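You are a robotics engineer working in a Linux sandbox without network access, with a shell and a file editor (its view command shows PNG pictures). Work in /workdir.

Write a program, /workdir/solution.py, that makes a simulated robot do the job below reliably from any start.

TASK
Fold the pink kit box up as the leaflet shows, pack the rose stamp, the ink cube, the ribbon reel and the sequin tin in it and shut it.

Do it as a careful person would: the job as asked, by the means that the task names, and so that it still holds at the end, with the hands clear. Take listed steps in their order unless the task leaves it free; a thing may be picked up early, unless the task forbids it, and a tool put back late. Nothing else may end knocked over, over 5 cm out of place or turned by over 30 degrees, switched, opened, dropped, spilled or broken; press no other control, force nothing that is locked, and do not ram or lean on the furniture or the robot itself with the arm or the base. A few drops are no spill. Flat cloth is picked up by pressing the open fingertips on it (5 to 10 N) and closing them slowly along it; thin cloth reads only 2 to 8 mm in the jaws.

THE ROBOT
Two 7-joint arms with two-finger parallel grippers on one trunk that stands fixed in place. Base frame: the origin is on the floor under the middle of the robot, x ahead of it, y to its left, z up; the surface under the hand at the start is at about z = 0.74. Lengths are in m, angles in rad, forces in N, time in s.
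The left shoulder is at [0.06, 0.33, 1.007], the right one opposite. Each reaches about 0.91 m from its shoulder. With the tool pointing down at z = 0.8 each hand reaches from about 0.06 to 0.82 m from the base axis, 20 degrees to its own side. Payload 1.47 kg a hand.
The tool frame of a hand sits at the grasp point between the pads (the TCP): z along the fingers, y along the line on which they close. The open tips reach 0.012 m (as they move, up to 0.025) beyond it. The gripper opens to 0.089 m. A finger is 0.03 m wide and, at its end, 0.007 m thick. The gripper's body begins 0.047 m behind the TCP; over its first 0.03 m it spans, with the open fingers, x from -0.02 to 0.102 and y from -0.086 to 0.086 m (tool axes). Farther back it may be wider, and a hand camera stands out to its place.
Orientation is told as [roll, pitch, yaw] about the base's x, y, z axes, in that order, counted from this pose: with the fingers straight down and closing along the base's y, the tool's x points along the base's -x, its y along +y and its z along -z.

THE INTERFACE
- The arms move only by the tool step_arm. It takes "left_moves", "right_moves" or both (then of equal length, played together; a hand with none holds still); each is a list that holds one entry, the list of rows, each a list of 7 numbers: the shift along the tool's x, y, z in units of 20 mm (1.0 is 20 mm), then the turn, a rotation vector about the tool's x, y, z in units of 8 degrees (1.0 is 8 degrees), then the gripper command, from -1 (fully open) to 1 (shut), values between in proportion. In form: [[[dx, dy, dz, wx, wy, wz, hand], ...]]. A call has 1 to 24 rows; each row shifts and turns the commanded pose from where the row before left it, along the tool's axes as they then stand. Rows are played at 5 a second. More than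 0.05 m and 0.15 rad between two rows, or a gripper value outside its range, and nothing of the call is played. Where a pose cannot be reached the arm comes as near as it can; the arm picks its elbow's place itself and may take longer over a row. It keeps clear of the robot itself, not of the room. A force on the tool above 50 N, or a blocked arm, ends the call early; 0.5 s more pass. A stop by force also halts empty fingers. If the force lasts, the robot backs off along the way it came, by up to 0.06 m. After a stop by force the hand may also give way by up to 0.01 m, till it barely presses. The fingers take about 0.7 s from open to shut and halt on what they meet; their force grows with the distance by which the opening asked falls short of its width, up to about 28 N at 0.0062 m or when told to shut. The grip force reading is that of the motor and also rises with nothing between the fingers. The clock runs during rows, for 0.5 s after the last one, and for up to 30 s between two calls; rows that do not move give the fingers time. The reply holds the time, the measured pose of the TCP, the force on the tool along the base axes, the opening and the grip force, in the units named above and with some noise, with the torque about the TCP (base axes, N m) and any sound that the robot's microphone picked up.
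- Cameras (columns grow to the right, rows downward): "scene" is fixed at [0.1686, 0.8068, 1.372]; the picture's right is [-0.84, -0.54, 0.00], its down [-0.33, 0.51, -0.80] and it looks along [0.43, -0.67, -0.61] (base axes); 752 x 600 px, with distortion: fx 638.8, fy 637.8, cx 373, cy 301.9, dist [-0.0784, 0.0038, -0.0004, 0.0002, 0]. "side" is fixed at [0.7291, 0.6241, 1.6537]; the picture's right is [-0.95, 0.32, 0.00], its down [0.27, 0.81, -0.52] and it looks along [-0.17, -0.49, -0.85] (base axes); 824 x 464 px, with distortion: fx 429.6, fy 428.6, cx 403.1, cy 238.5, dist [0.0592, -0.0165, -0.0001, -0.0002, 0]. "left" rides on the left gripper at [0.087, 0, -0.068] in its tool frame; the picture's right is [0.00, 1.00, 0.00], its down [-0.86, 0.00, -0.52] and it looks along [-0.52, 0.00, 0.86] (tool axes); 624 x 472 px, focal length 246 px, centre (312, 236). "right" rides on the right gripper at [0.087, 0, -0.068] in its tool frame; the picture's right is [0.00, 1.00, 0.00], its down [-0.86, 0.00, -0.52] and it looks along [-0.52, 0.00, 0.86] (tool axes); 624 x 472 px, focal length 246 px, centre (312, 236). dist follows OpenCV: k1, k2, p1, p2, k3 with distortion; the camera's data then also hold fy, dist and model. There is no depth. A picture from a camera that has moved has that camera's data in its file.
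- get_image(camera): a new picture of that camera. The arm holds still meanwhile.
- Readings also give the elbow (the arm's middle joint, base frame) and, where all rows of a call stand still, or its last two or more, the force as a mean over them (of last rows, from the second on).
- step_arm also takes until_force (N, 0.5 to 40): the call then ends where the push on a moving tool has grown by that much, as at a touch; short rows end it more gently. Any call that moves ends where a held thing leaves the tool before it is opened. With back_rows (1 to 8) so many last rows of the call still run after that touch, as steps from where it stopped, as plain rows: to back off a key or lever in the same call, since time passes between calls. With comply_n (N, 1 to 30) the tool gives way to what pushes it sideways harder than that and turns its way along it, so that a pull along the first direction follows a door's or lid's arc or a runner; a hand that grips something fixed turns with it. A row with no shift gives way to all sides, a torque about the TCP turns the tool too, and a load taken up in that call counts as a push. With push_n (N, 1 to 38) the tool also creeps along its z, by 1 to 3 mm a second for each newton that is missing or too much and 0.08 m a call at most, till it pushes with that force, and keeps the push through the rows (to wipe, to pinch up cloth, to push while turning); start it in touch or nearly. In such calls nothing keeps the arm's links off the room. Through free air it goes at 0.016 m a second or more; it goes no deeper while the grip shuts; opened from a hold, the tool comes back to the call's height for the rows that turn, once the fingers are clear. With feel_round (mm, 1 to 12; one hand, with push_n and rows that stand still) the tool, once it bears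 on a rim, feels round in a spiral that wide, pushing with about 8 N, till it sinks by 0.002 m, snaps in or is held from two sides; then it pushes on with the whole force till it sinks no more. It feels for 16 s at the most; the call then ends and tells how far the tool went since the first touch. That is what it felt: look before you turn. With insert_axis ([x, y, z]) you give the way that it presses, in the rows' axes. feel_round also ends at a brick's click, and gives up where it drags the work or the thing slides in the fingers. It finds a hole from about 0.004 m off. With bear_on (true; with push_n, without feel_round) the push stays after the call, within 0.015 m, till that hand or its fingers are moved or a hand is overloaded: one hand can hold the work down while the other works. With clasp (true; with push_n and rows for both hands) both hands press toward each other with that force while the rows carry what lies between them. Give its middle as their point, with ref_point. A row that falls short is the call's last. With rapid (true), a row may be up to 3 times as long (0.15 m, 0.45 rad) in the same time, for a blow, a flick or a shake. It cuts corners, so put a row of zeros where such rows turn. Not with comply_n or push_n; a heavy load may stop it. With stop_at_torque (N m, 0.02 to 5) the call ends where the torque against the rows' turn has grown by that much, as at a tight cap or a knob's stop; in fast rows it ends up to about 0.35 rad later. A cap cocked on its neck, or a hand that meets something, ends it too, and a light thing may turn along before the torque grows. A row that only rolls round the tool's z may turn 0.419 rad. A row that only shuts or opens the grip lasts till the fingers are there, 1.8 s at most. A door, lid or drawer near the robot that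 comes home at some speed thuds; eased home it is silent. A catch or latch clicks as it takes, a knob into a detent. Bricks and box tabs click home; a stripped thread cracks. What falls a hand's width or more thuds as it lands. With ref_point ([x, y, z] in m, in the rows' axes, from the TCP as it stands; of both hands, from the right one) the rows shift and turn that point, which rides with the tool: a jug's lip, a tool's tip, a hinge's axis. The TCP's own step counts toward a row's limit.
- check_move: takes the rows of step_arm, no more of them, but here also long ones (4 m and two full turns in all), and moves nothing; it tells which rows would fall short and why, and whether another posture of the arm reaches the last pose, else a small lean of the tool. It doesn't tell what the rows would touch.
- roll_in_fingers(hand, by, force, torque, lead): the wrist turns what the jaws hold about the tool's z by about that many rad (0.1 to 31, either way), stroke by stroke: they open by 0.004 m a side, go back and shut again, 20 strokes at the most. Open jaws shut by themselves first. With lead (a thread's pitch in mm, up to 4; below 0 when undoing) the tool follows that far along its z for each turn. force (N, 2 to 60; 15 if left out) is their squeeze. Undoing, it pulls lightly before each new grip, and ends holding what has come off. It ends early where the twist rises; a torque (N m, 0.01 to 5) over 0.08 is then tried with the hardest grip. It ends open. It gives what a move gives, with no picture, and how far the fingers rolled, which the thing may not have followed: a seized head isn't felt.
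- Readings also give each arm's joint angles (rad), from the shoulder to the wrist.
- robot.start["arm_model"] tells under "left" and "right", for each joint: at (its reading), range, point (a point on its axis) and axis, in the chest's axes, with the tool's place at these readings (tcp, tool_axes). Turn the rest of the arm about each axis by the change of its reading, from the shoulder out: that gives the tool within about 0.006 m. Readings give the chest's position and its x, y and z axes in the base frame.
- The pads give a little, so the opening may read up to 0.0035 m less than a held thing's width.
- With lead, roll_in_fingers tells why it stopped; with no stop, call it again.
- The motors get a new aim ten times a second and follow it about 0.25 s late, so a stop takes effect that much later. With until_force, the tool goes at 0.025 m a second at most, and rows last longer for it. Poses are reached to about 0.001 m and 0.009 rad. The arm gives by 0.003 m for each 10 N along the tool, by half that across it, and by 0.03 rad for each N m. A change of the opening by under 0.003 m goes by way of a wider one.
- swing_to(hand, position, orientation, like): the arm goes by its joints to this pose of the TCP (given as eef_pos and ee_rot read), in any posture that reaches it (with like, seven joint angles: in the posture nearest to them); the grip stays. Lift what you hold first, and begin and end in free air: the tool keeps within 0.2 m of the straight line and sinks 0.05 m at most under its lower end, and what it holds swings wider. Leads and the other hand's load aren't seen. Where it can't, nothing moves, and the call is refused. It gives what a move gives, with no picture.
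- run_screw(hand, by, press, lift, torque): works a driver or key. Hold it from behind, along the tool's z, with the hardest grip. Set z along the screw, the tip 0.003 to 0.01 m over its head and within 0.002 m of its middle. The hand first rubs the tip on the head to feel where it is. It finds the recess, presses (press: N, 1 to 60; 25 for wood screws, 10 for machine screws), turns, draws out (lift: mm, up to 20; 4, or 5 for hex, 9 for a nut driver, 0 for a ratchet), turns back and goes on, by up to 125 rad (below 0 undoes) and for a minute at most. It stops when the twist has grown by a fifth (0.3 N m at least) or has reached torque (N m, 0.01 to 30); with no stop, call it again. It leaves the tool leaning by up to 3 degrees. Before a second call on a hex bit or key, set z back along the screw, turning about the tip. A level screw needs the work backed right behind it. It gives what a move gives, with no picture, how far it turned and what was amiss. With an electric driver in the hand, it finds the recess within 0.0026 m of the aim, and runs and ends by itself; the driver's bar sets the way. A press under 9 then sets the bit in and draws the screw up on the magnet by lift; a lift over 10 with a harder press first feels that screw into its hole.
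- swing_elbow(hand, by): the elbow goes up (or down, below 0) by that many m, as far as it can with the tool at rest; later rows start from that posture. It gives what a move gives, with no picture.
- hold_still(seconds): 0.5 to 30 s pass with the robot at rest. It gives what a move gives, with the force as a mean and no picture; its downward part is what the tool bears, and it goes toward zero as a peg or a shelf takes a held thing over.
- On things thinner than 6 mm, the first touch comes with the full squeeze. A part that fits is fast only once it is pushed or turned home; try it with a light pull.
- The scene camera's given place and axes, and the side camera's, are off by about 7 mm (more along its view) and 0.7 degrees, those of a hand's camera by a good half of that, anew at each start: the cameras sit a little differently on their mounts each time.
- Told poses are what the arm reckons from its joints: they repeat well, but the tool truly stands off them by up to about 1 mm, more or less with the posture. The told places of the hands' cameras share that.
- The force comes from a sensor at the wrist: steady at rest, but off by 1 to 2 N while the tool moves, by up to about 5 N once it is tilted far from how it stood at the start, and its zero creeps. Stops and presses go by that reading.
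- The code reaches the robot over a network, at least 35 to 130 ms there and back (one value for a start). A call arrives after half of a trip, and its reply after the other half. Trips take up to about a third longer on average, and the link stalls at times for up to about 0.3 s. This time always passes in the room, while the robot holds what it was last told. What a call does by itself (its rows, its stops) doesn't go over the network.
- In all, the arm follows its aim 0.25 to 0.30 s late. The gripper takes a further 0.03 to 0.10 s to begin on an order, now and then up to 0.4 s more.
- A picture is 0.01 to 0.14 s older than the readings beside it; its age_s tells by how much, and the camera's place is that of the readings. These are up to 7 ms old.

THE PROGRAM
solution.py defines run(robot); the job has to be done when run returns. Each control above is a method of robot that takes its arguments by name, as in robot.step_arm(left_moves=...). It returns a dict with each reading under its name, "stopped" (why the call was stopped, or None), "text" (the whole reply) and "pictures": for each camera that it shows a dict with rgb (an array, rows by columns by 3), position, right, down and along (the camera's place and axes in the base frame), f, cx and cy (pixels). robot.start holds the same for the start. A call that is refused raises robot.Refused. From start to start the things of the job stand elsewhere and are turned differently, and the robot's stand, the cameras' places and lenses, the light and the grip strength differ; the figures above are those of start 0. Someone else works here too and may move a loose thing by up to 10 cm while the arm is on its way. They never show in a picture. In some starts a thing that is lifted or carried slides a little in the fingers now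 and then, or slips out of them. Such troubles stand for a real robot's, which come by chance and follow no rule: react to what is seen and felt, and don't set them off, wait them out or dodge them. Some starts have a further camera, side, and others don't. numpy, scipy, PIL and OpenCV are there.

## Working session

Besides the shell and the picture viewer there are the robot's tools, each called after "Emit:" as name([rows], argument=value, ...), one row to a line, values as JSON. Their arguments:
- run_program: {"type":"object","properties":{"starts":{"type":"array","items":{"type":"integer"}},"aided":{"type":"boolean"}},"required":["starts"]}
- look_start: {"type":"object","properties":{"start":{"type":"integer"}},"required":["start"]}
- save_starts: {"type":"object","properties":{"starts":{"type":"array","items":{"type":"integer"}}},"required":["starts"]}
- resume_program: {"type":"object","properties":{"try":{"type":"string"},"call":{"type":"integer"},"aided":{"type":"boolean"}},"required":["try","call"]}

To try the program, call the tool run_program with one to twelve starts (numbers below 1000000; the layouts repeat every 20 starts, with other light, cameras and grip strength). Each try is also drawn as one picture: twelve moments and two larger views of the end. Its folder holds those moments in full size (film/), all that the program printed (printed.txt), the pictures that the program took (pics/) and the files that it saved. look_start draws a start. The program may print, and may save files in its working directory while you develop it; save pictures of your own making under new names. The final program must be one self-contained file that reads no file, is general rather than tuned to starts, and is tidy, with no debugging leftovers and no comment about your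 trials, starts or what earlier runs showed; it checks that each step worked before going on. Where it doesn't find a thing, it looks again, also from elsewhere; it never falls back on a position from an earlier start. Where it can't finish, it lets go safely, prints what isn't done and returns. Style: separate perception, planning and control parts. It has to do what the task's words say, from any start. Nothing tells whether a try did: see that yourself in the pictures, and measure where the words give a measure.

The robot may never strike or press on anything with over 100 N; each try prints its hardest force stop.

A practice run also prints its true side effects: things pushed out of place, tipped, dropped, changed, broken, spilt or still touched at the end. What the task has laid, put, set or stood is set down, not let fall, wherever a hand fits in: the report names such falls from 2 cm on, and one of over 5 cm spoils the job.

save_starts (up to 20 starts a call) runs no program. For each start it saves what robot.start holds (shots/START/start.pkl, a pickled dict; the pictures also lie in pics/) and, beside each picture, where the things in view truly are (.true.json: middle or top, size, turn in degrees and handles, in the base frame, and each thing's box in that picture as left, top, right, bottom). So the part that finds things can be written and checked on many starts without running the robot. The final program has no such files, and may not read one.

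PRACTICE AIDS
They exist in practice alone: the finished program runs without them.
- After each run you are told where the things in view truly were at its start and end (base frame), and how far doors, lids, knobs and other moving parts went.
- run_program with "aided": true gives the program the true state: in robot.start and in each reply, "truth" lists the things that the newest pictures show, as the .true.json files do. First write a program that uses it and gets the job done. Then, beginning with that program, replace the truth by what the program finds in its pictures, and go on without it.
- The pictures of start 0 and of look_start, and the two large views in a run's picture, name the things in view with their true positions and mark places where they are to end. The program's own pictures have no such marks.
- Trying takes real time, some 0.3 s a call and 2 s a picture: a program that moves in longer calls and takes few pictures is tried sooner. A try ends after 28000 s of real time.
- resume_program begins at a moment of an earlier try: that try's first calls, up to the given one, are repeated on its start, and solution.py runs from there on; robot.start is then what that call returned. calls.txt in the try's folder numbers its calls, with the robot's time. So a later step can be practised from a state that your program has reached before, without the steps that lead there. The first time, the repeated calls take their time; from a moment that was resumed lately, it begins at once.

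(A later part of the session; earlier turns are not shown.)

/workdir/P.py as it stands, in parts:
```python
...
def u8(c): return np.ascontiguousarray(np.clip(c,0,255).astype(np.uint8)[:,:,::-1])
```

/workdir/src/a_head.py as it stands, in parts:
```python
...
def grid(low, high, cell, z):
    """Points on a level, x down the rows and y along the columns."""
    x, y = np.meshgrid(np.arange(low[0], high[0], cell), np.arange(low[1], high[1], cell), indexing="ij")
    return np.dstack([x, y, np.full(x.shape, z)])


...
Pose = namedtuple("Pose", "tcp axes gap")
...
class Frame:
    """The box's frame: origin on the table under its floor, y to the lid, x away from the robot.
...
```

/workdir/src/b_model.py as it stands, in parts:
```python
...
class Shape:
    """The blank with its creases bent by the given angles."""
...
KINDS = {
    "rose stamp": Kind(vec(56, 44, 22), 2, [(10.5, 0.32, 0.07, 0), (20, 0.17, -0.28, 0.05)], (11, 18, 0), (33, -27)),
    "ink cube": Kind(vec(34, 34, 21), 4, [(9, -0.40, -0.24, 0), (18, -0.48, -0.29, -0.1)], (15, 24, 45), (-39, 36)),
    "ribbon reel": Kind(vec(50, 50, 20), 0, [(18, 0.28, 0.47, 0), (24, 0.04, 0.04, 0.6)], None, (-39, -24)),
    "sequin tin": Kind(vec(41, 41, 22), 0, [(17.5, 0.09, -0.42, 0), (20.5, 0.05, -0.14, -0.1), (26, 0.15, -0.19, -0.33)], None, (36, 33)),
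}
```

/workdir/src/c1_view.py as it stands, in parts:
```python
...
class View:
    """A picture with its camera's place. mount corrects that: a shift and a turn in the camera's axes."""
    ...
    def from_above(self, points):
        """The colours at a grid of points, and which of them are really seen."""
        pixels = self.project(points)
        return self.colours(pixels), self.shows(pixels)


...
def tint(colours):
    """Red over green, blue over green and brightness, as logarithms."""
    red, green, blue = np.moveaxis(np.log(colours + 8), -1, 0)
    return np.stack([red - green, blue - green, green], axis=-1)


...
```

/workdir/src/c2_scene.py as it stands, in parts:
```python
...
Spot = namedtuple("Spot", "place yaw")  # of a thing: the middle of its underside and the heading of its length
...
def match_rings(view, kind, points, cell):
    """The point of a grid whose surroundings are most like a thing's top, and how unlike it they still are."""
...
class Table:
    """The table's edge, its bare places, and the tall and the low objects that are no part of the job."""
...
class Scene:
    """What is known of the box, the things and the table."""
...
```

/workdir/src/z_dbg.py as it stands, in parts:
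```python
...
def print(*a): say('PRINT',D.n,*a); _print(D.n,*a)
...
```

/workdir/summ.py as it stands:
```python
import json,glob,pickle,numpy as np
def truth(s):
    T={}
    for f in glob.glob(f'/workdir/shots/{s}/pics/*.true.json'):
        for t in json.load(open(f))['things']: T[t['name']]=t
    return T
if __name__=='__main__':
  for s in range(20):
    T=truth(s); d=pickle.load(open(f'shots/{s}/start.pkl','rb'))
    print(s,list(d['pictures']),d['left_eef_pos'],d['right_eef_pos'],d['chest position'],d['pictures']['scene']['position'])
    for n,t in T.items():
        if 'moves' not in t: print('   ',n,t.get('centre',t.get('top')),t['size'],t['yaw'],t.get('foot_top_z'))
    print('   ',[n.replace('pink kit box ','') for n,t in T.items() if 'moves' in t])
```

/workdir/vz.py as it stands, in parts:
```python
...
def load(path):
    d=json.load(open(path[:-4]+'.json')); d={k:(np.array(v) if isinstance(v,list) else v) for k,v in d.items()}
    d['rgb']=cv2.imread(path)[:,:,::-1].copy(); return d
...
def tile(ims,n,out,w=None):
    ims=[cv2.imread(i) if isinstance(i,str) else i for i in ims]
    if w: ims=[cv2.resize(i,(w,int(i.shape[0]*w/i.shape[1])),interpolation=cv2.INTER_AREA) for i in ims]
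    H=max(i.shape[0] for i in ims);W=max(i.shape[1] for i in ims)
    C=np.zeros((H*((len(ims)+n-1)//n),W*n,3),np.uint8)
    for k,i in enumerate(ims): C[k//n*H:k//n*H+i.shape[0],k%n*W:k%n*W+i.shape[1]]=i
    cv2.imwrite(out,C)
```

```bash
cd /workdir && cat src/e_job.py; cat P.py
```

```text
class Eyes:
    """Takes the pictures."""

    def __init__(self, robot, arms):
        self.robot, self.arms = robot, arms
        self.gains = {camera: white_balance(picture) for camera, picture in robot.start["pictures"].items()}
        self.mounts = {camera: np.zeros(6) for camera in self.gains}

    def look(self, cameras=SIDES):
        hands = {hand: self.arms.pose(hand) for hand in SIDES}
        return [View(camera, self.robot.get_image(camera=camera)["pictures"][camera], self.gains[camera], self.mounts[camera], hands)
                for camera in cameras]


# =============================================================================
# Control: the job
# =============================================================================

TABLE_HEIGHT = 740.0
SURVEY = [(215, 100, 90), (215, 170, -30), (215, 170, -150)]
SWEEP = [(320, 230, -150), (320, 230, -30), (320, 230, 90)]


def require(condition, otherwise):
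    if not condition:
        raise Trouble(otherwise)


class Job:
    """Each step checks its result and raises Trouble if it failed; it can then be called again."""

    def __init__(self, robot):
        self.arms = Arms(robot)
        self.eyes = Eyes(robot, self.arms)
        self.scene = Scene()
        self.goal = self.holding = None

    def steps(self):
        return [("find the box and the things", self.survey),
                ("bring the blank to the table's edge", self.place_blank),
                *[(f"fold the {name} up", partial(self.fold, name)) for name in ("far side", "near side")],
                *[(f"fold the {ACROSS[side]} {ALONG[station.end]} ear in", partial(self.fold_ear, station, side))
                  for station in (BACK_EARS, FRONT_EARS) for side in (station.end, -station.end)],
                ("crease the top of the front wall", self.crease_front),
                ("raise the front wall", self.raise_front),
                ("roll the inner wall over and lock it", self.lock_front),
                *[(f"fold the lid's {name} in", partial(self.fold, name)) for name in ("far wing", "near wing", "flap")],
                ("raise the back wall", self.raise_back),
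                *[(f"pack the {name}", partial(self.pack, name)) for name in KINDS],
                ("see all four things in the box", self.check_packed),
                ("shut the lid", self.shut)]

    # ---- moving and looking -------------------------------------------------

    @property
    def hands(self):
        return {side * self.scene.frame.lid_side: hand for hand, side in SIDES.items()}

    def stroke(self, hand, poses, step, settle=0, **options):
        """Go through poses given in the box's frame."""
        self.arms.go(hand, [self.scene.frame.pose(pose) for pose in poses], step, settle, **options)

    def travel(self, hand, pose, cruise=70, settle=2):
        """Take an empty hand up, over and down to a pose."""
        route = plan_route(self.scene, hand, self.arms.aim[hand], pose, cruise)
        slowing = [shifted(pose, 12 * Z)] * int(route[-1].tcp[2] > pose.tcp[2] + 20)
        self.arms.go(hand, route + slowing + [pose], settle=settle)

    def reach(self, hand, pose, settle=0):
        self.travel(hand, self.scene.frame.pose(pose), settle=settle)

    def travel_both(self, poses, cruise=70):
        """Move both hands, first the one that makes room for the other."""
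        self.release()
        for hand in sorted(poses, key=lambda h: SIDES[h] * (self.arms.aim[h].tcp - poses[h].tcp)[1]):
            self.travel(hand, poses[hand], cruise)

    def release(self):
        for hand in list(self.arms.unloaded):
            self.arms.lift(hand, self.scene.height + 100)
        self.holding = None

    def stand_back(self):
        self.travel_both({hand: lookout(self.scene.table.frame, hand) for hand in SIDES})

    def look_around(self, edge, places):
        views = []
        for place in places:
            self.arms.together({hand: wrist_turn(hand, self.arms.aim[hand], lookout(edge, hand, *place)) for hand in SIDES}, settle=3)
            views += self.eyes.look()
        return views

    def look_at_box(self):
        views = self.eyes.look()
        require(self.scene.track_box(views), "the box is not in sight")
        return views

    def search(self):
        """Find the box and the things anew, from all round."""
        self.stand_back()
        views = self.look_around(self.scene.table.frame, SWEEP)
        self.scene.track_box(views)
        for name in KINDS:
            if not self.scene.spot(views, name, 170):
                self.scene.spot(views, name)

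    def let_go(self):
        """Open what pinches and take both hands off the work."""
        arms = self.arms
        for hand in sorted(SIDES, key=lambda h: h in arms.unloaded):
            if hand not in arms.unloaded and 1 < arms.pose(hand).gap < 25:
                arms.grip(hand, 35)
            arms.lift(hand, TABLE_HEIGHT + 110)
        self.holding = None

    # ---- getting ready ------------------------------------------------------

    def survey(self):
        """Map the table, feel its height, and true the hands' cameras on the flat blank."""
        scene, arms = self.scene, self.arms
        views = self.eyes.look()
        edge = find_table_edge(views + self.eyes.look(["scene"]), TABLE_HEIGHT)
        for hand in SIDES:
            arms.swing(hand, lookout(edge, hand, 215, 190))
        views += self.look_around(edge, SURVEY + SWEEP)
        frame, _ = fit_box(views, search_box(views, scene.shape, TABLE_HEIGHT), scene.shape)
        hand = "right" if frame.lid_side > 0 else "left"
        arms.go(hand, [frame.pose(tip_pose([-30, -40, z], hand_axes(-Y), 0)) for z in (100, 20)], settle=2)
        require(arms.touch(hand, -35 * Z, 3), "the table is not felt")
        frame.origin[2] = tip_of(arms.pose(hand))[2] - CARD
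        arms.lift(hand, frame.origin[2] + 100)
        scene.frame, share = fit_box(views, frame, scene.shape, mounts=[self.eyes.mounts[hand] for hand in SIDES])
        require(share > 0.75, "the flat box is not in sight")
        for name in KINDS:
            require(scene.spot(views, name) or scene.spot(self.eyes.look(["scene"]), name), f"the {name} is not in sight")
        places = np.array([spot.place for spot in scene.things.values()])
        scene.table = Table(views, scene.height, scene.frame.to_base(scene.shape.surface(8)), places)
        self.goal = plan_work_place(scene)

    def place_blank(self):
        scene = self.scene
        for _ in range(8):
            self.travel_both({hand: lookout(scene.table.frame, hand, 230, 170) for hand in SIDES})
            views = self.look_at_box()
            for name in KINDS:
                scene.spot(views, name, 140)
            zone = room_needed(scene.frame, self.goal)
            if names := in_the_way(scene, zone):
                self.move_thing(names[0], lambda grasp: plan_aside(scene, grasp, zone))
            elif is_at(scene.frame, self.goal):
                return
            else:
                self.shove()
        raise Trouble("the blank does not come to its place")

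    def shove(self):
        """Slide the blank with the fingertips on the table, as they would ride up on the card from any higher."""
        paths = plan_shove(self.scene, self.hands, self.goal)
        self.travel_both({hand: shifted(path[0], 45 * Z) for hand, path in paths.items()}, 45)
        before = self.scene.frame
        self.look_at_box()
        if is_at(self.scene.frame, before):
            paths = plan_shove(self.scene, self.hands, self.goal)
            self.arms.together({hand: [shifted(path[0], 5 * Z)] for hand, path in paths.items()}, 10, 1)
            for hand, path in paths.items():
                self.arms.touch(hand, -10 * Z, 2.5, 1.0)
                level = self.arms.aim[hand].tcp[2] - path[0].tcp[2]
                paths[hand] = [shifted(pose, (level - 0.3) * Z) for pose in path]
            self.arms.together(paths)
            self.scene.frame = self.goal

    # ---- folding ------------------------------------------------------------

    def take_station(self, station):
        """Hold the box down with one hand and look at it with the other, which is returned."""
        worker, holder = self.hands[station.end], self.hands[-station.end]
        if self.holding != station.hold:
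            self.hover({worker: look_pose(station), holder: hold_pose(station, 75)})
            self.stroke(holder, [hold_pose(station, z) for z in (75, 19, 7)], FAST)
            self.arms.bear_down(holder, station.hold.force, 4)
            self.holding = station.hold
        self.inspect(station)
        return worker

    def hover(self, poses):
        """Bring both hands to poses in the box's frame, following the box if it is found elsewhere."""
        for _ in range(3):
            before = self.scene.frame
            self.travel_both({hand: before.pose(pose) for hand, pose in poses.items()})
            views = self.look_at_box()
            if is_at(self.scene.frame, before):
                return views
        raise Trouble("the box does not stay in its place")

    def inspect(self, station):
        """Look at the box while it is held."""
        self.reach(self.hands[station.end], look_pose(station), settle=2)
        views = self.eyes.look()
        self.scene.follow_box(views)
        return views

    def prise(self, hand, stroke, bend):
        """Lift the edge of a panel that lies flat on the table; returns the table's level as felt beside it."""
        def offset():
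            return self.scene.frame.to_local(self.arms.pose(hand).tcp) - stroke.at(0, 0).tcp

        self.reach(hand, stroke.at(0, 8, 6))
        require(self.arms.touch(hand, -12 * Z, 3, 1.0) and abs(level := offset()[2]) < 2.4, "the table is not felt beside the card")
        self.stroke(hand, [stroke.at(0, beyond, level - 1) for beyond in (5, -5)], 5)
        felt = (offset() @ stroke.out) * stroke.out
        for poses, step in zip(stroke.prise(level, bend), (10, 15)):
            self.stroke(hand, [shifted(pose, felt) for pose in poses], step)
        return level

    def fold(self, name):
        fold, angle = FOLDS[name], self.scene.angle(name)
        hand = self.take_station(fold.station)
        stroke = Stroke(name, fold.push_at, fold.station.camera)
        if angle > 30:
            self.reach(hand, stroke.behind(angle - 20, 12))
        else:
            level = -6 if fold.catch_at is None else self.prise(hand, Stroke(name, fold.catch_at, fold.station.camera), 32) + 0.5
            if fold.catch_at is None:
                self.reach(hand, stroke.at(0, 10, 4))
            self.stroke(hand, [stroke.at(0, 10, 4)], 15)
            self.stroke(hand, stroke.scoop(level), 5)
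        self.stroke(hand, stroke.push_over(angle - 15 if angle > 30 else 40, fold.bend), 10, 1)
        self.arms.wait(fold.seconds)
        self.stroke(hand, stroke.let_back(fold.bend), 12)
        self.scene.expect({name: fold.enough + 6})
        angle = self.scene.measure(self.inspect(fold.station), name, range(0, 121, 2))
        require(angle >= fold.enough, f"it stands at only {angle:.0f} degrees")

    def fold_ear(self, station, side):
        name = f"{ACROSS[side]} {ALONG[station.end]} ear"
        hand = self.take_station(station)
        start, push, back = ear_stroke(station.end, side)
        self.reach(hand, start)
        self.stroke(hand, push, 14, 4)
        self.stroke(hand, back, 25)
        self.scene.expect({name: 85})
        angle = self.scene.measure(self.inspect(station), name, range(-15, 121, 3))
        require(angle >= 72, f"it stands at only {angle:.0f} degrees")

    def crease_front(self):
        hand = self.take_station(FRONT)
        stroke = Stroke("wall top", 0, X, 56)
        level = self.prise(hand, stroke, 40)
        self.stroke(hand, [stroke.at(0, beyond, level) for beyond in (6, -3)], 5)
        self.stroke(hand, [stroke.at(a, np.interp(a, [0, 30, 90], [-3, -6, -8])) for a in range(8, 113, 8)], 8, 1)
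        self.stroke(hand, [stroke.at(a, beyond) for a, beyond in ((80, -6), (50, -2), (35, 16))], 14)
        self.scene.expect({"wall top": 45, "inner wall": 8})
        angle = self.scene.measure(self.inspect(FRONT), "wall top", range(-8, 81, 2), ["inner wall"])
        require(angle >= 28, f"it stands at only {angle:.0f} degrees")

    def raise_front(self):
        hand = self.take_station(FRONT)
        wall = self.scene.angle("front wall")
        slope = wall + self.scene.angle("wall top") + self.scene.angle("inner wall")
        self.reach(hand, straddle(wall, slope - 4, 30, 76), settle=1)
        self.stroke(hand, [straddle(wall, slope - 4, 30, 31), straddle(wall, slope - 2, 20), straddle(wall, slope)], 12, 1)
        self.stroke(hand, [straddle(*angles) for angles in ((20, 62), (45, 80), (70, 98), (96, 116))], 10, 2)
        self.stroke(hand, [straddle(65, 102), straddle(45, 90), straddle(45, 90, 25), straddle(45, 90, 25, 71)], 12)
        self.scene.expect({"front wall": 33})
        angle = self.scene.measure(self.inspect(FRONT), "front wall", range(0, 71, 2), ["inner wall"])
        require(angle >= 20, f"it stands at only {angle:.0f} degrees")

    def lock_front(self):
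        arms, hand = self.arms, self.take_station(FRONT)
        self.reach(hand, rolling(40, 42, 4, 45, 0, 70, 20))
        self.stroke(hand, [rolling(40, 42, 4, 45, 0, 24, 18)], 20)
        self.stroke(hand, [rolling(*state) for state in ROLL_UP], 8)
        for state in ROLL_OVER:
            self.stroke(hand, [rolling(*state)], 7)
            require(arms.force(hand)[2] < 32, "the inner wall jams")
        thickness = arms.grip(hand, 0)
        arms.grip(hand, 30)
        self.scene.expect({"front wall": 90, "wall top": 90, "inner wall": 90})
        require(6 < thickness < 17, "the inner wall is not down inside")
        for x in (0, 45, -45):
            self.reach(hand, tip_pose([x, -84, 64], hand_axes(-Y), 0))
            arms.touch(hand, -28 * Z, 25, 1.5)
            if arms.clicks >= 2:
                break
        require(arms.clicks, "the tabs did not click")
        self.scene.firm = ("near side", "far side", "front wall", "wall top")
        self.scene.expect({name: 89 for name in ("near side", "far side", "near front ear", "far front ear")})

    def raise_back(self):
        """Lift the lid by its flap till the back wall is upright, and let it sink back as far as it will."""
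        scene, hand = self.scene, self.take_station(BACK)
        wall, flap = scene.angle("back wall"), scene.angle("flap")
        self.reach(hand, on_flap(wall, flap, 40, 60))
        self.stroke(hand, [on_flap(wall, flap, 40)], 15)
        require(0.8 < self.arms.grip(hand, 0) < 8, "the flap is not in the jaws")
        self.stroke(hand, [on_flap(a, flap) for a in np.linspace(wall, 92, 10)], 15, 1)
        self.arms.wait(10)
        self.stroke(hand, [on_flap(a, flap) for a in (80, 70, 60, 50)], 15)
        self.arms.grip(hand, 50)
        self.stroke(hand, [on_flap(50, flap, 50, 75)], FAST)
< truncated lines 301-306 >
...------------------------------------------------------------

    def approach(self, name):
        """Bring the open hand over a thing till a close look confirms where it stands; returns the grasp."""
        scene, period = self.scene, 360 / (KINDS[name].symmetry or 1)
        for _ in range(4):
            grasp = plan_grasp(scene, name)
            poses = {hand: lookout(scene.table.frame, hand) for hand in SIDES}
            poses[grasp.hand] = shifted(grasp.at(grasp.spot, grasp.width + Grasp.SLACK), 45 * Z)
            self.travel_both(poses, 50)
            require(scene.spot(self.eyes.look([grasp.hand]), name, 140), f"the {name} is not where it was")
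            place, turned = scene.things[name].place, wrap(scene.things[name].yaw - grasp.spot.yaw, period)
            if np.linalg.norm(place - grasp.spot.place) < 8 and abs(turned) < 8:
                spot = Spot(place, grasp.spot.yaw + turned)
                return Grasp(name, grasp.hand, grasp.at(spot, grasp.width), spot)
        raise Trouble(f"the {name} does not stay in its place")

    def move_thing(self, name, choose_spot):
        """Pick a thing up, carry it low and set it down on the spot chosen for the grasp."""
        scene, arms, grasp = self.scene, self.arms, self.approach(name)
        hand, spot = grasp.hand, choose_spot(grasp)
        around = grasp.at(grasp.spot, grasp.width + Grasp.SLACK)
        arms.go(hand, [shifted(around, 28 * Z)], 10)
        arms.go(hand, [around], 5, until_force=6)
        try:
            require(abs(arms.grip(hand, 0) - grasp.width) < 5, f"the {name} is not in the jaws")
            self.carry(grasp, spot)
            if scene.fits_inside(name, spot):
                self.look_at_box()
                spot = choose_spot(grasp)
                self.carry(grasp, spot)
            scene.things[name] = spot
        finally:
            self.set_down(grasp)
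        arms.lift(hand, scene.height + 85)
        require(scene.spot(self.eyes.look([hand]), name, 100), f"the {name} is not where it was put")

    def carry(self, grasp, spot):
        route = plan_route(self.scene, grasp.hand, self.arms.aim[grasp.hand], grasp.at(spot, 0), 24, grasp)
        self.arms.go(grasp.hand, route, 22, 2, carrying=True)

    def set_down(self, grasp):
        """Lower what the hand holds till it stands, then open the jaws a little."""
        arms, hand = self.arms, grasp.hand
        if abs(arms.pose(hand).gap - grasp.width) < 5 and (height := arms.aim[hand].tcp[2] - grasp.pose.tcp[2]) > 2:
            if height < 14 or not arms.touch(hand, (12 - height) * Z, 4, 5.0):
                arms.touch(hand, -18 * Z, 3.5, 1.5)
        arms.grip(hand, min(arms.pose(hand).gap + 8, OPEN))

    def pack(self, name):
        """Where the hand cannot get into the box with the grasp it has, the thing is first set down nearer."""
        scene = self.scene

        def choose_spot(within, grasp):
            return plan_slot(scene, grasp, within) or plan_aside(scene, grasp, scene.frame.to_base(scene.shape.surface(15)))

        for within in (14, np.inf):
            if not scene.fits_inside(name, scene.things[name]):
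                self.move_thing(name, partial(choose_spot, within))
        require(scene.fits_inside(name, scene.things[name]), "it is not inside the box")

    def look_into_box(self):
        self.travel_both({self.hands[1]: lookout(self.scene.table.frame, self.hands[1]),
                          self.hands[-1]: self.scene.frame.pose(tip_pose([-70, -20, 130], hand_axes(X), OPEN))})
        return self.look_at_box()

    def check_packed(self):
        for name in KINDS:
            self.pack(name)
        views = self.look_into_box()
        for name in KINDS:
            require(self.scene.spot(views, name, 100) and self.scene.fits_inside(name, self.scene.things[name]), f"the {name} is not in it")

    # ---- shutting -----------------------------------------------------------

    def shut(self):
        """One hand brings the lid over; the other keeps the box from sliding, tucks the flap in and presses the lid home."""
        scene, arms, front, back = self.scene, self.arms, self.hands[-1], self.hands[1]
        self.hover({front: at_front(-140, 70, 35), back: on_lid(*UNDER_LID[0])})
        gently = partial(self.stroke, until_force=18)
        gently(front, [at_front(y, 40, 35) for y in (-110, -92)], 15)
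        self.stroke(back, [on_lid(*state) for state in UNDER_LID], 25)
        scene.expect({"back wall": 60, "lid": 35})
        gently(back, [on_lid(*state) for state in LID_OVER], 15)
        self.stroke(front, [at_front(-125, 45, 35), at_front(-125, 85)], FAST)
        gently(front, tuck_stroke(), 5)
        for angle, y in ((15, -66), (10, -77)):
            poses = {back: lid_ajar(angle), front: at_front(y, 63)}
            arms.together({hand: between(arms.aim[hand], scene.frame.pose(pose), 4) for hand, pose in poses.items()})
        self.stroke(front, [at_front(-100, 66), at_front(-100, 100)], 15)
        gently(back, [lid_ajar(5), lid_ajar(1)], 4)
        gently(front, [at_front(-66, 70, 4), at_front(-66, 62, 4)], 15)
        arms.bear_down(front, 10, 6)
        self.stroke(back, [on_lid(90, 89, 94, 12)], 4)
        arms.wait(10)
        self.stroke(back, [on_lid(88, 90, 84, 12, OPEN, 10)], 6)
        arms.lift(back, scene.height + 120)
        scene.expect({"back wall": 89, "lid": 91, "flap": 90, "near wing": 90, "far wing": 90, "near back ear": 90, "far back ear": 90})
        self.travel_both({back: lookout(scene.table.frame, back), front: scene.frame.pose(at_front(-170, 60, 35)._replace(gap=OPEN))})
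        arms.wait(5)
        angle = scene.measure(self.look_at_box(), "lid", range(20, 94), ["near wing", "far wing", "flap"])
        require(angle >= 88, f"it stands open by {91 - angle:.0f} degrees")
        self.stand_back()


def accomplish(job, what, step, failures):
    """Try a step a few times, letting go and looking round after each failure; tells whether it worked."""
    for attempt in range(5):
        try:
            if attempt and job.scene.table:
                job.search()
            step()
            return True
        except failures as failure:
            print(f"Could not {what}: {failure}")
            with suppress(*failures):
                job.let_go()
    return False


def run(robot):
    job = Job(robot)
    steps = job.steps()
    for number, (what, step) in enumerate(steps):
        if not accomplish(job, what, step, (Trouble, robot.Refused)):
            print("Not done: " + "; ".join(what for what, _ in steps[number:]) + ".")
            return
    print("The box is folded, packed and shut.")
# dev: load the perception parts
import glob,pickle,json,time,sys
src=''.join(open(f'/workdir/src/{n}').read() for n in sorted(__import__('os').listdir('/workdir/src')) if n[0] in 'abc' or n.startswith(('d_','e_')))
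exec(compile(src,'src','exec'))
from vz import load,tile
from summ import truth
np.set_printoptions(precision=2,suppress=True,linewidth=200)
def start_views(s,cams=('left','right')):
    st=pickle.load(open(f'/workdir/shots/{s}/start.pkl','rb'))
    class R: start=st
    A=Arms(R); hands={h:A.pose(h) for h in SIDES}
    return [View(c,st['pictures'][c],white_balance(st['pictures'][c]),np.zeros(6),hands) for c in cams if c in st['pictures']]
def survey_views(run):
    log,z=pickle.load(open(f'/workdir/runs/{run}/views.pkl','rb'))
    gains={}; mounts={}; V=[]
    for c,p,h in log:
        gains.setdefault(c,white_balance(p)); mounts.setdefault(c,np.zeros(6))
        V.append(View(c,p,gains[c],mounts[c],{k:Pose(*v) for k,v in h.items()}))
    f=search_box(V[:2],Shape({}),z)
    f,q=fit_box(V[2:10],f,Shape({})); f,q=fit_box(V[2:10],f,Shape({}),mounts=[mounts[h] for h in SIDES])
    return V,f,q
def u8(c): return np.ascontiguousarray(np.clip(c,0,255).astype(np.uint8)[:,:,::-1])
```

```bash
cd /workdir && mv src/dbg.py v/old_dbg.py; cat lg; cat vz.py; ls runs | tail -8; ls runs/045*/ runs/045*/pics | head -80; sed -n 298,310p src/e_job.py; nproc
```

```text
#!/bin/bash
# lg RUNprefix from to : moves without travel
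f=$(ls -d /workdir/runs/$1*|head -1)/log.txt
sed -n "/^STEP $2 /,/^STEP ${3:-99} /p" $f | grep -v -E '/travel |look_around|/lift |take_station' | sed -E 's/^FIT ([0-9]+) [^ ]+ /F\1 /; s/ [a-z_]+\/([a-z_]+) / \1 /' | cut -c1-140
import numpy as np,cv2,json,pickle
def load(path):
    d=json.load(open(path[:-4]+'.json')); d={k:(np.array(v) if isinstance(v,list) else v) for k,v in d.items()}
    d['rgb']=cv2.imread(path)[:,:,::-1].copy(); return d
def proj(p,X):
    X=np.asarray(X,float)-p['position']; z=X@p['along']; x=X@p['right']/z; y=X@p['down']/z
    if 'dist' in p:
        k1,k2,p1,p2,k3=p['dist']; r=x*x+y*y; s=1+k1*r+k2*r*r+k3*r**3
        x,y=x*s+2*p1*x*y+p2*(r+2*x*x),y*s+p1*(r+2*y*y)+2*p2*x*y
    u=np.stack([p['f']*x+p['cx'],p.get('fy',p['f'])*y+p['cy']],-1); u[z<=0]=-1e4
    return u
def ortho(p,c,yaw,xr,yr,res,z):
    # picture: up = +x, left = +y
    xs=np.arange(xr[1],xr[0],-res); ys=np.arange(yr[1],yr[0],-res)
    X,Y=np.meshgrid(xs,ys,indexing='ij'); a=np.radians(yaw)
    P=np.stack([c[0]+X*np.cos(a)-Y*np.sin(a),c[1]+X*np.sin(a)+Y*np.cos(a),np.full_like(X,z)],-1)
    u=proj(p,P).astype(np.float32)
    return cv2.remap(p['rgb'][:,:,::-1].copy(),u[...,0],u[...,1],cv2.INTER_CUBIC)
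def tile(ims,n,out,w=None):
    ims=[cv2.imread(i) if isinstance(i,str) else i for i in ims]
    if w: ims=[cv2.resize(i,(w,int(i.shape[0]*w/i.shape[1])),interpolation=cv2.INTER_AREA) for i in ims]
    H=max(i.shape[0] for i in ims);W=max(i.shape[1] for i in ims)
    C=np.zeros((H*((len(ims)+n-1)//n),W*n,3),np.uint8)
    for k,i in enumerate(ims): C[k//n*H:k//n*H+i.shape[0],k%n*W:k%n*W+i.shape[1]]=i
    cv2.imwrite(out,C)
043_start25
043_start28
043_start29
043_start30
043_start37
044_start45
044_start47
045_start45
runs/045_start45/:
calls.txt
film
film.png
log.pkl
log.txt
pics
printed.txt
solution.py

runs/045_start45/pics:
215_right.json
215_right.png
217_left.json
217_left.png
218_right.json
218_right.png
229_left.json
229_left.png
230_right.json
230_right.png
232_left.json
232_left.png
233_right.json
233_right.png
240_left.json
240_left.png
241_right.json
241_right.png
243_left.json
243_left.png
244_right.json
244_right.png
264_left.json
264_left.png
265_right.json
265_right.png
271_left.json
271_left.png
272_right.json
272_right.png
285_left.json
285_left.png
286_right.json
286_right.png
291_left.json
291_left.png
292_right.json
292_right.png
298_left.json
298_left.png
299_right.json
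299_right.png
308_left.json
308_left.png
309_right.json
309_right.png
314_left.json
314_left.png
315_right.json
315_right.png
322_left.json
322_left.png
323_right.json
323_right.png
335_left.json
335_left.png
336_right.json
336_right.png
341_left.json
341_left.png
342_right.json
342_right.png
345_left.json
345_left.png
346_right.json
346_right.png
352_left.json
352_left.png
353_right.json
        self.stroke(hand, [on_flap(a, flap) for a in (80, 70, 60, 50)], 15)
        self.arms.grip(hand, 50)
        self.stroke(hand, [on_flap(50, flap, 50, 75)], FAST)
        scene.expect({"back wall": 37, "flap": 40})
        self.stand_back()
        angle = scene.measure(self.look_at_box(), "back wall", range(0, 71), ["lid", "near wing", "far wing"])
        require(angle >= 28, f"it stands at only {angle:.0f} degrees")

    # ---- packing ------------------------------------------------------------

    def approach(self, name):
        """Bring the open hand over a thing till a close look confirms where it stands; returns the grasp."""
        scene, period = self.scene, 360 / (KINDS[name].symmetry or 1)
2
```

```bash
cd /workdir && grep -n get_image runs/045*/calls.txt | sed -n '1,5p;50,62p;$p'; ls runs/045*/pics | grep png | wc -l;  ls runs/045*/pics | tail -3; grep -c get_image runs/045*/calls.txt; ls runs/044_start45/pics | grep png | head -5; ls runs/044_start45/pics | grep -c png; grep -c get_image runs/044_start45/calls.txt; cat runs/045*/pics/215_right.json; df -h /workdir | tail -1
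```

```text
1:1 0.1 s get_image
2:2 0.2 s get_image
3:3 0.3 s get_image
7:7 13.9 s get_image
8:8 14.1 s get_image
144:144 298.1 s get_image
145:145 298.3 s get_image
147:147 300.5 s get_image
148:148 300.6 s get_image
153:153 312.4 s get_image
154:154 312.6 s get_image
158:158 320.4 s get_image
159:159 320.5 s get_image
165:165 329.0 s get_image
166:166 329.1 s get_image
171:171 341.0 s get_image
172:172 341.1 s get_image
174:174 343.3 s get_image
432:432 844.2 s get_image
69
481_left.png
482_right.json
482_right.png
133
000_left.png
000_right.png
000_scene.png
000_side.png
001_left.png
85
81
{"position": [0.3905, -0.2722, 0.9304], "right": [-0.9997, 0.0251, 0.0022], "down": [0.0227, 0.858, 0.5133], "along": [0.011, 0.5132, -0.8582], "f": 245.7, "cx": 312.0, "cy": 236.0, "age_s": 0.021}/dev/vda        252G  2.0G   80G   3% /
```

```bash
cd /workdir && cat >> P.py <<'EOF'
class Run:
    def __init__(s,pre):
        s.dir=sorted(glob.glob(f'/workdir/runs/{pre}*'))[0]; s.log,s.marks=pickle.load(open(s.dir+'/log.pkl','rb'))
        calls=[int(l.split()[0]) for l in open(s.dir+'/calls.txt') if 'get_image' in l]
        pics=sorted(glob.glob(s.dir+'/pics/*.png'),key=lambda p:int(p.split('/')[-1].split('_')[0]))
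        s.pic=dict(zip(calls[::-1],pics[::-1]))
    def views(s,r): return [View(c,load(s.pic[n]),g,m,{k:Pose(*v) for k,v in h.items()}) for c,n,g,m,h in r['views']]
    def scene(s,r):
        S=Scene(); S.frame=Frame(*r['frame']); S.shape=Shape(r['angles']); S.firm=r['firm']; S.things={k:Spot(*v) for k,v in r['things'].items()}
        t=[m['table'] for m in s.marks.values() if m['table']]
        if t: S.table=Table.__new__(Table); S.table.__dict__.update(t[0]); S.table.frame=Frame(*t[0]['frame'])
        return S
    def at(s,n,kind=None,arg=None): return [r for r in s.log if r['n']==n and kind in(None,r['kind']) and (arg is None or r['args'][0]==arg)][0]
EOF
cat > v/a.py <<'EOF'
from P import *
R=Run('045'); ims=[]
for n in (382,395,409,414):
    r=R.at(n,'spot','sequin tin'); S=R.scene(r); t=1000*np.array(r['T']['sequin tin']['centre']); k=KINDS['sequin tin']
    for v in R.views(r):
        z=S.height+22+3*(n>390)
        c,sh=v.from_above(grid(t-50,t+50,0.4,z))
        if sh.mean()<.3: continue
        top,m=match_rings(v,k,grid(t-45,t+45,2.0,z),2.0)
        rad=np.hypot(*(grid(t-50,t+50,0.4,z)-top)[...,:2].transpose(2,0,1)); T=tint(c)
        print(n,top-t,round(m,3),[T[(rad>a)&(rad<b)].mean(0) for a,b in((0,17.5),(17.5,20.5),(20.5,26))])
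        ims.append(u8(c*np.where(sh,1,.5)[...,None]))
tile(ims,4,'v/a.png')
EOF
./py v/a.py
```

```text
382 [ 1.   -1.   10.94] 0.075 [array([ 0.1 , -0.37,  5.15], dtype=float32), array([ 0.06, -0.12,  5.13], dtype=float32), array([ 0.12, -0.23,  4.99], dtype=float32)]
395 [-3.    5.   10.94] 0.232 [array([ 0.1 , -0.19,  5.15], dtype=float32), array([ 0.18, -0.04,  4.97], dtype=float32), array([0.26, 0.04, 4.75], dtype=float32)]
409 [-9.    1.   10.94] 0.177 [array([ 0.11, -0.29,  5.11], dtype=float32), array([ 0.18, -0.11,  4.93], dtype=float32), array([ 0.23, -0.01,  4.78], dtype=float32)]
409 [ -1.   -15.    10.94] 0.165 [array([ 0.11, -0.26,  5.02], dtype=float32), array([ 0.19, -0.18,  4.8 ], dtype=float32), array([ 0.22, -0.14,  4.76], dtype=float32)]
409 [-5.    3.   10.94] 0.147 [array([ 0.09, -0.32,  5.25], dtype=float32), array([ 0.14, -0.12,  5.04], dtype=float32), array([ 0.22, -0.02,  4.77], dtype=float32)]
414 [  1.   -15.    10.94] 0.164 [array([ 0.12, -0.26,  5.01], dtype=float32), array([ 0.19, -0.16,  4.83], dtype=float32), array([ 0.22, -0.13,  4.79], dtype=float32)]
414 [-9.   -1.   10.94] 0.293 [array([ 0.03, -0.01,  5.31], dtype=float32), array([ 0.16, -0.04,  5.01], dtype=float32), array([0.21, 0.  , 4.87], dtype=float32)]
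```

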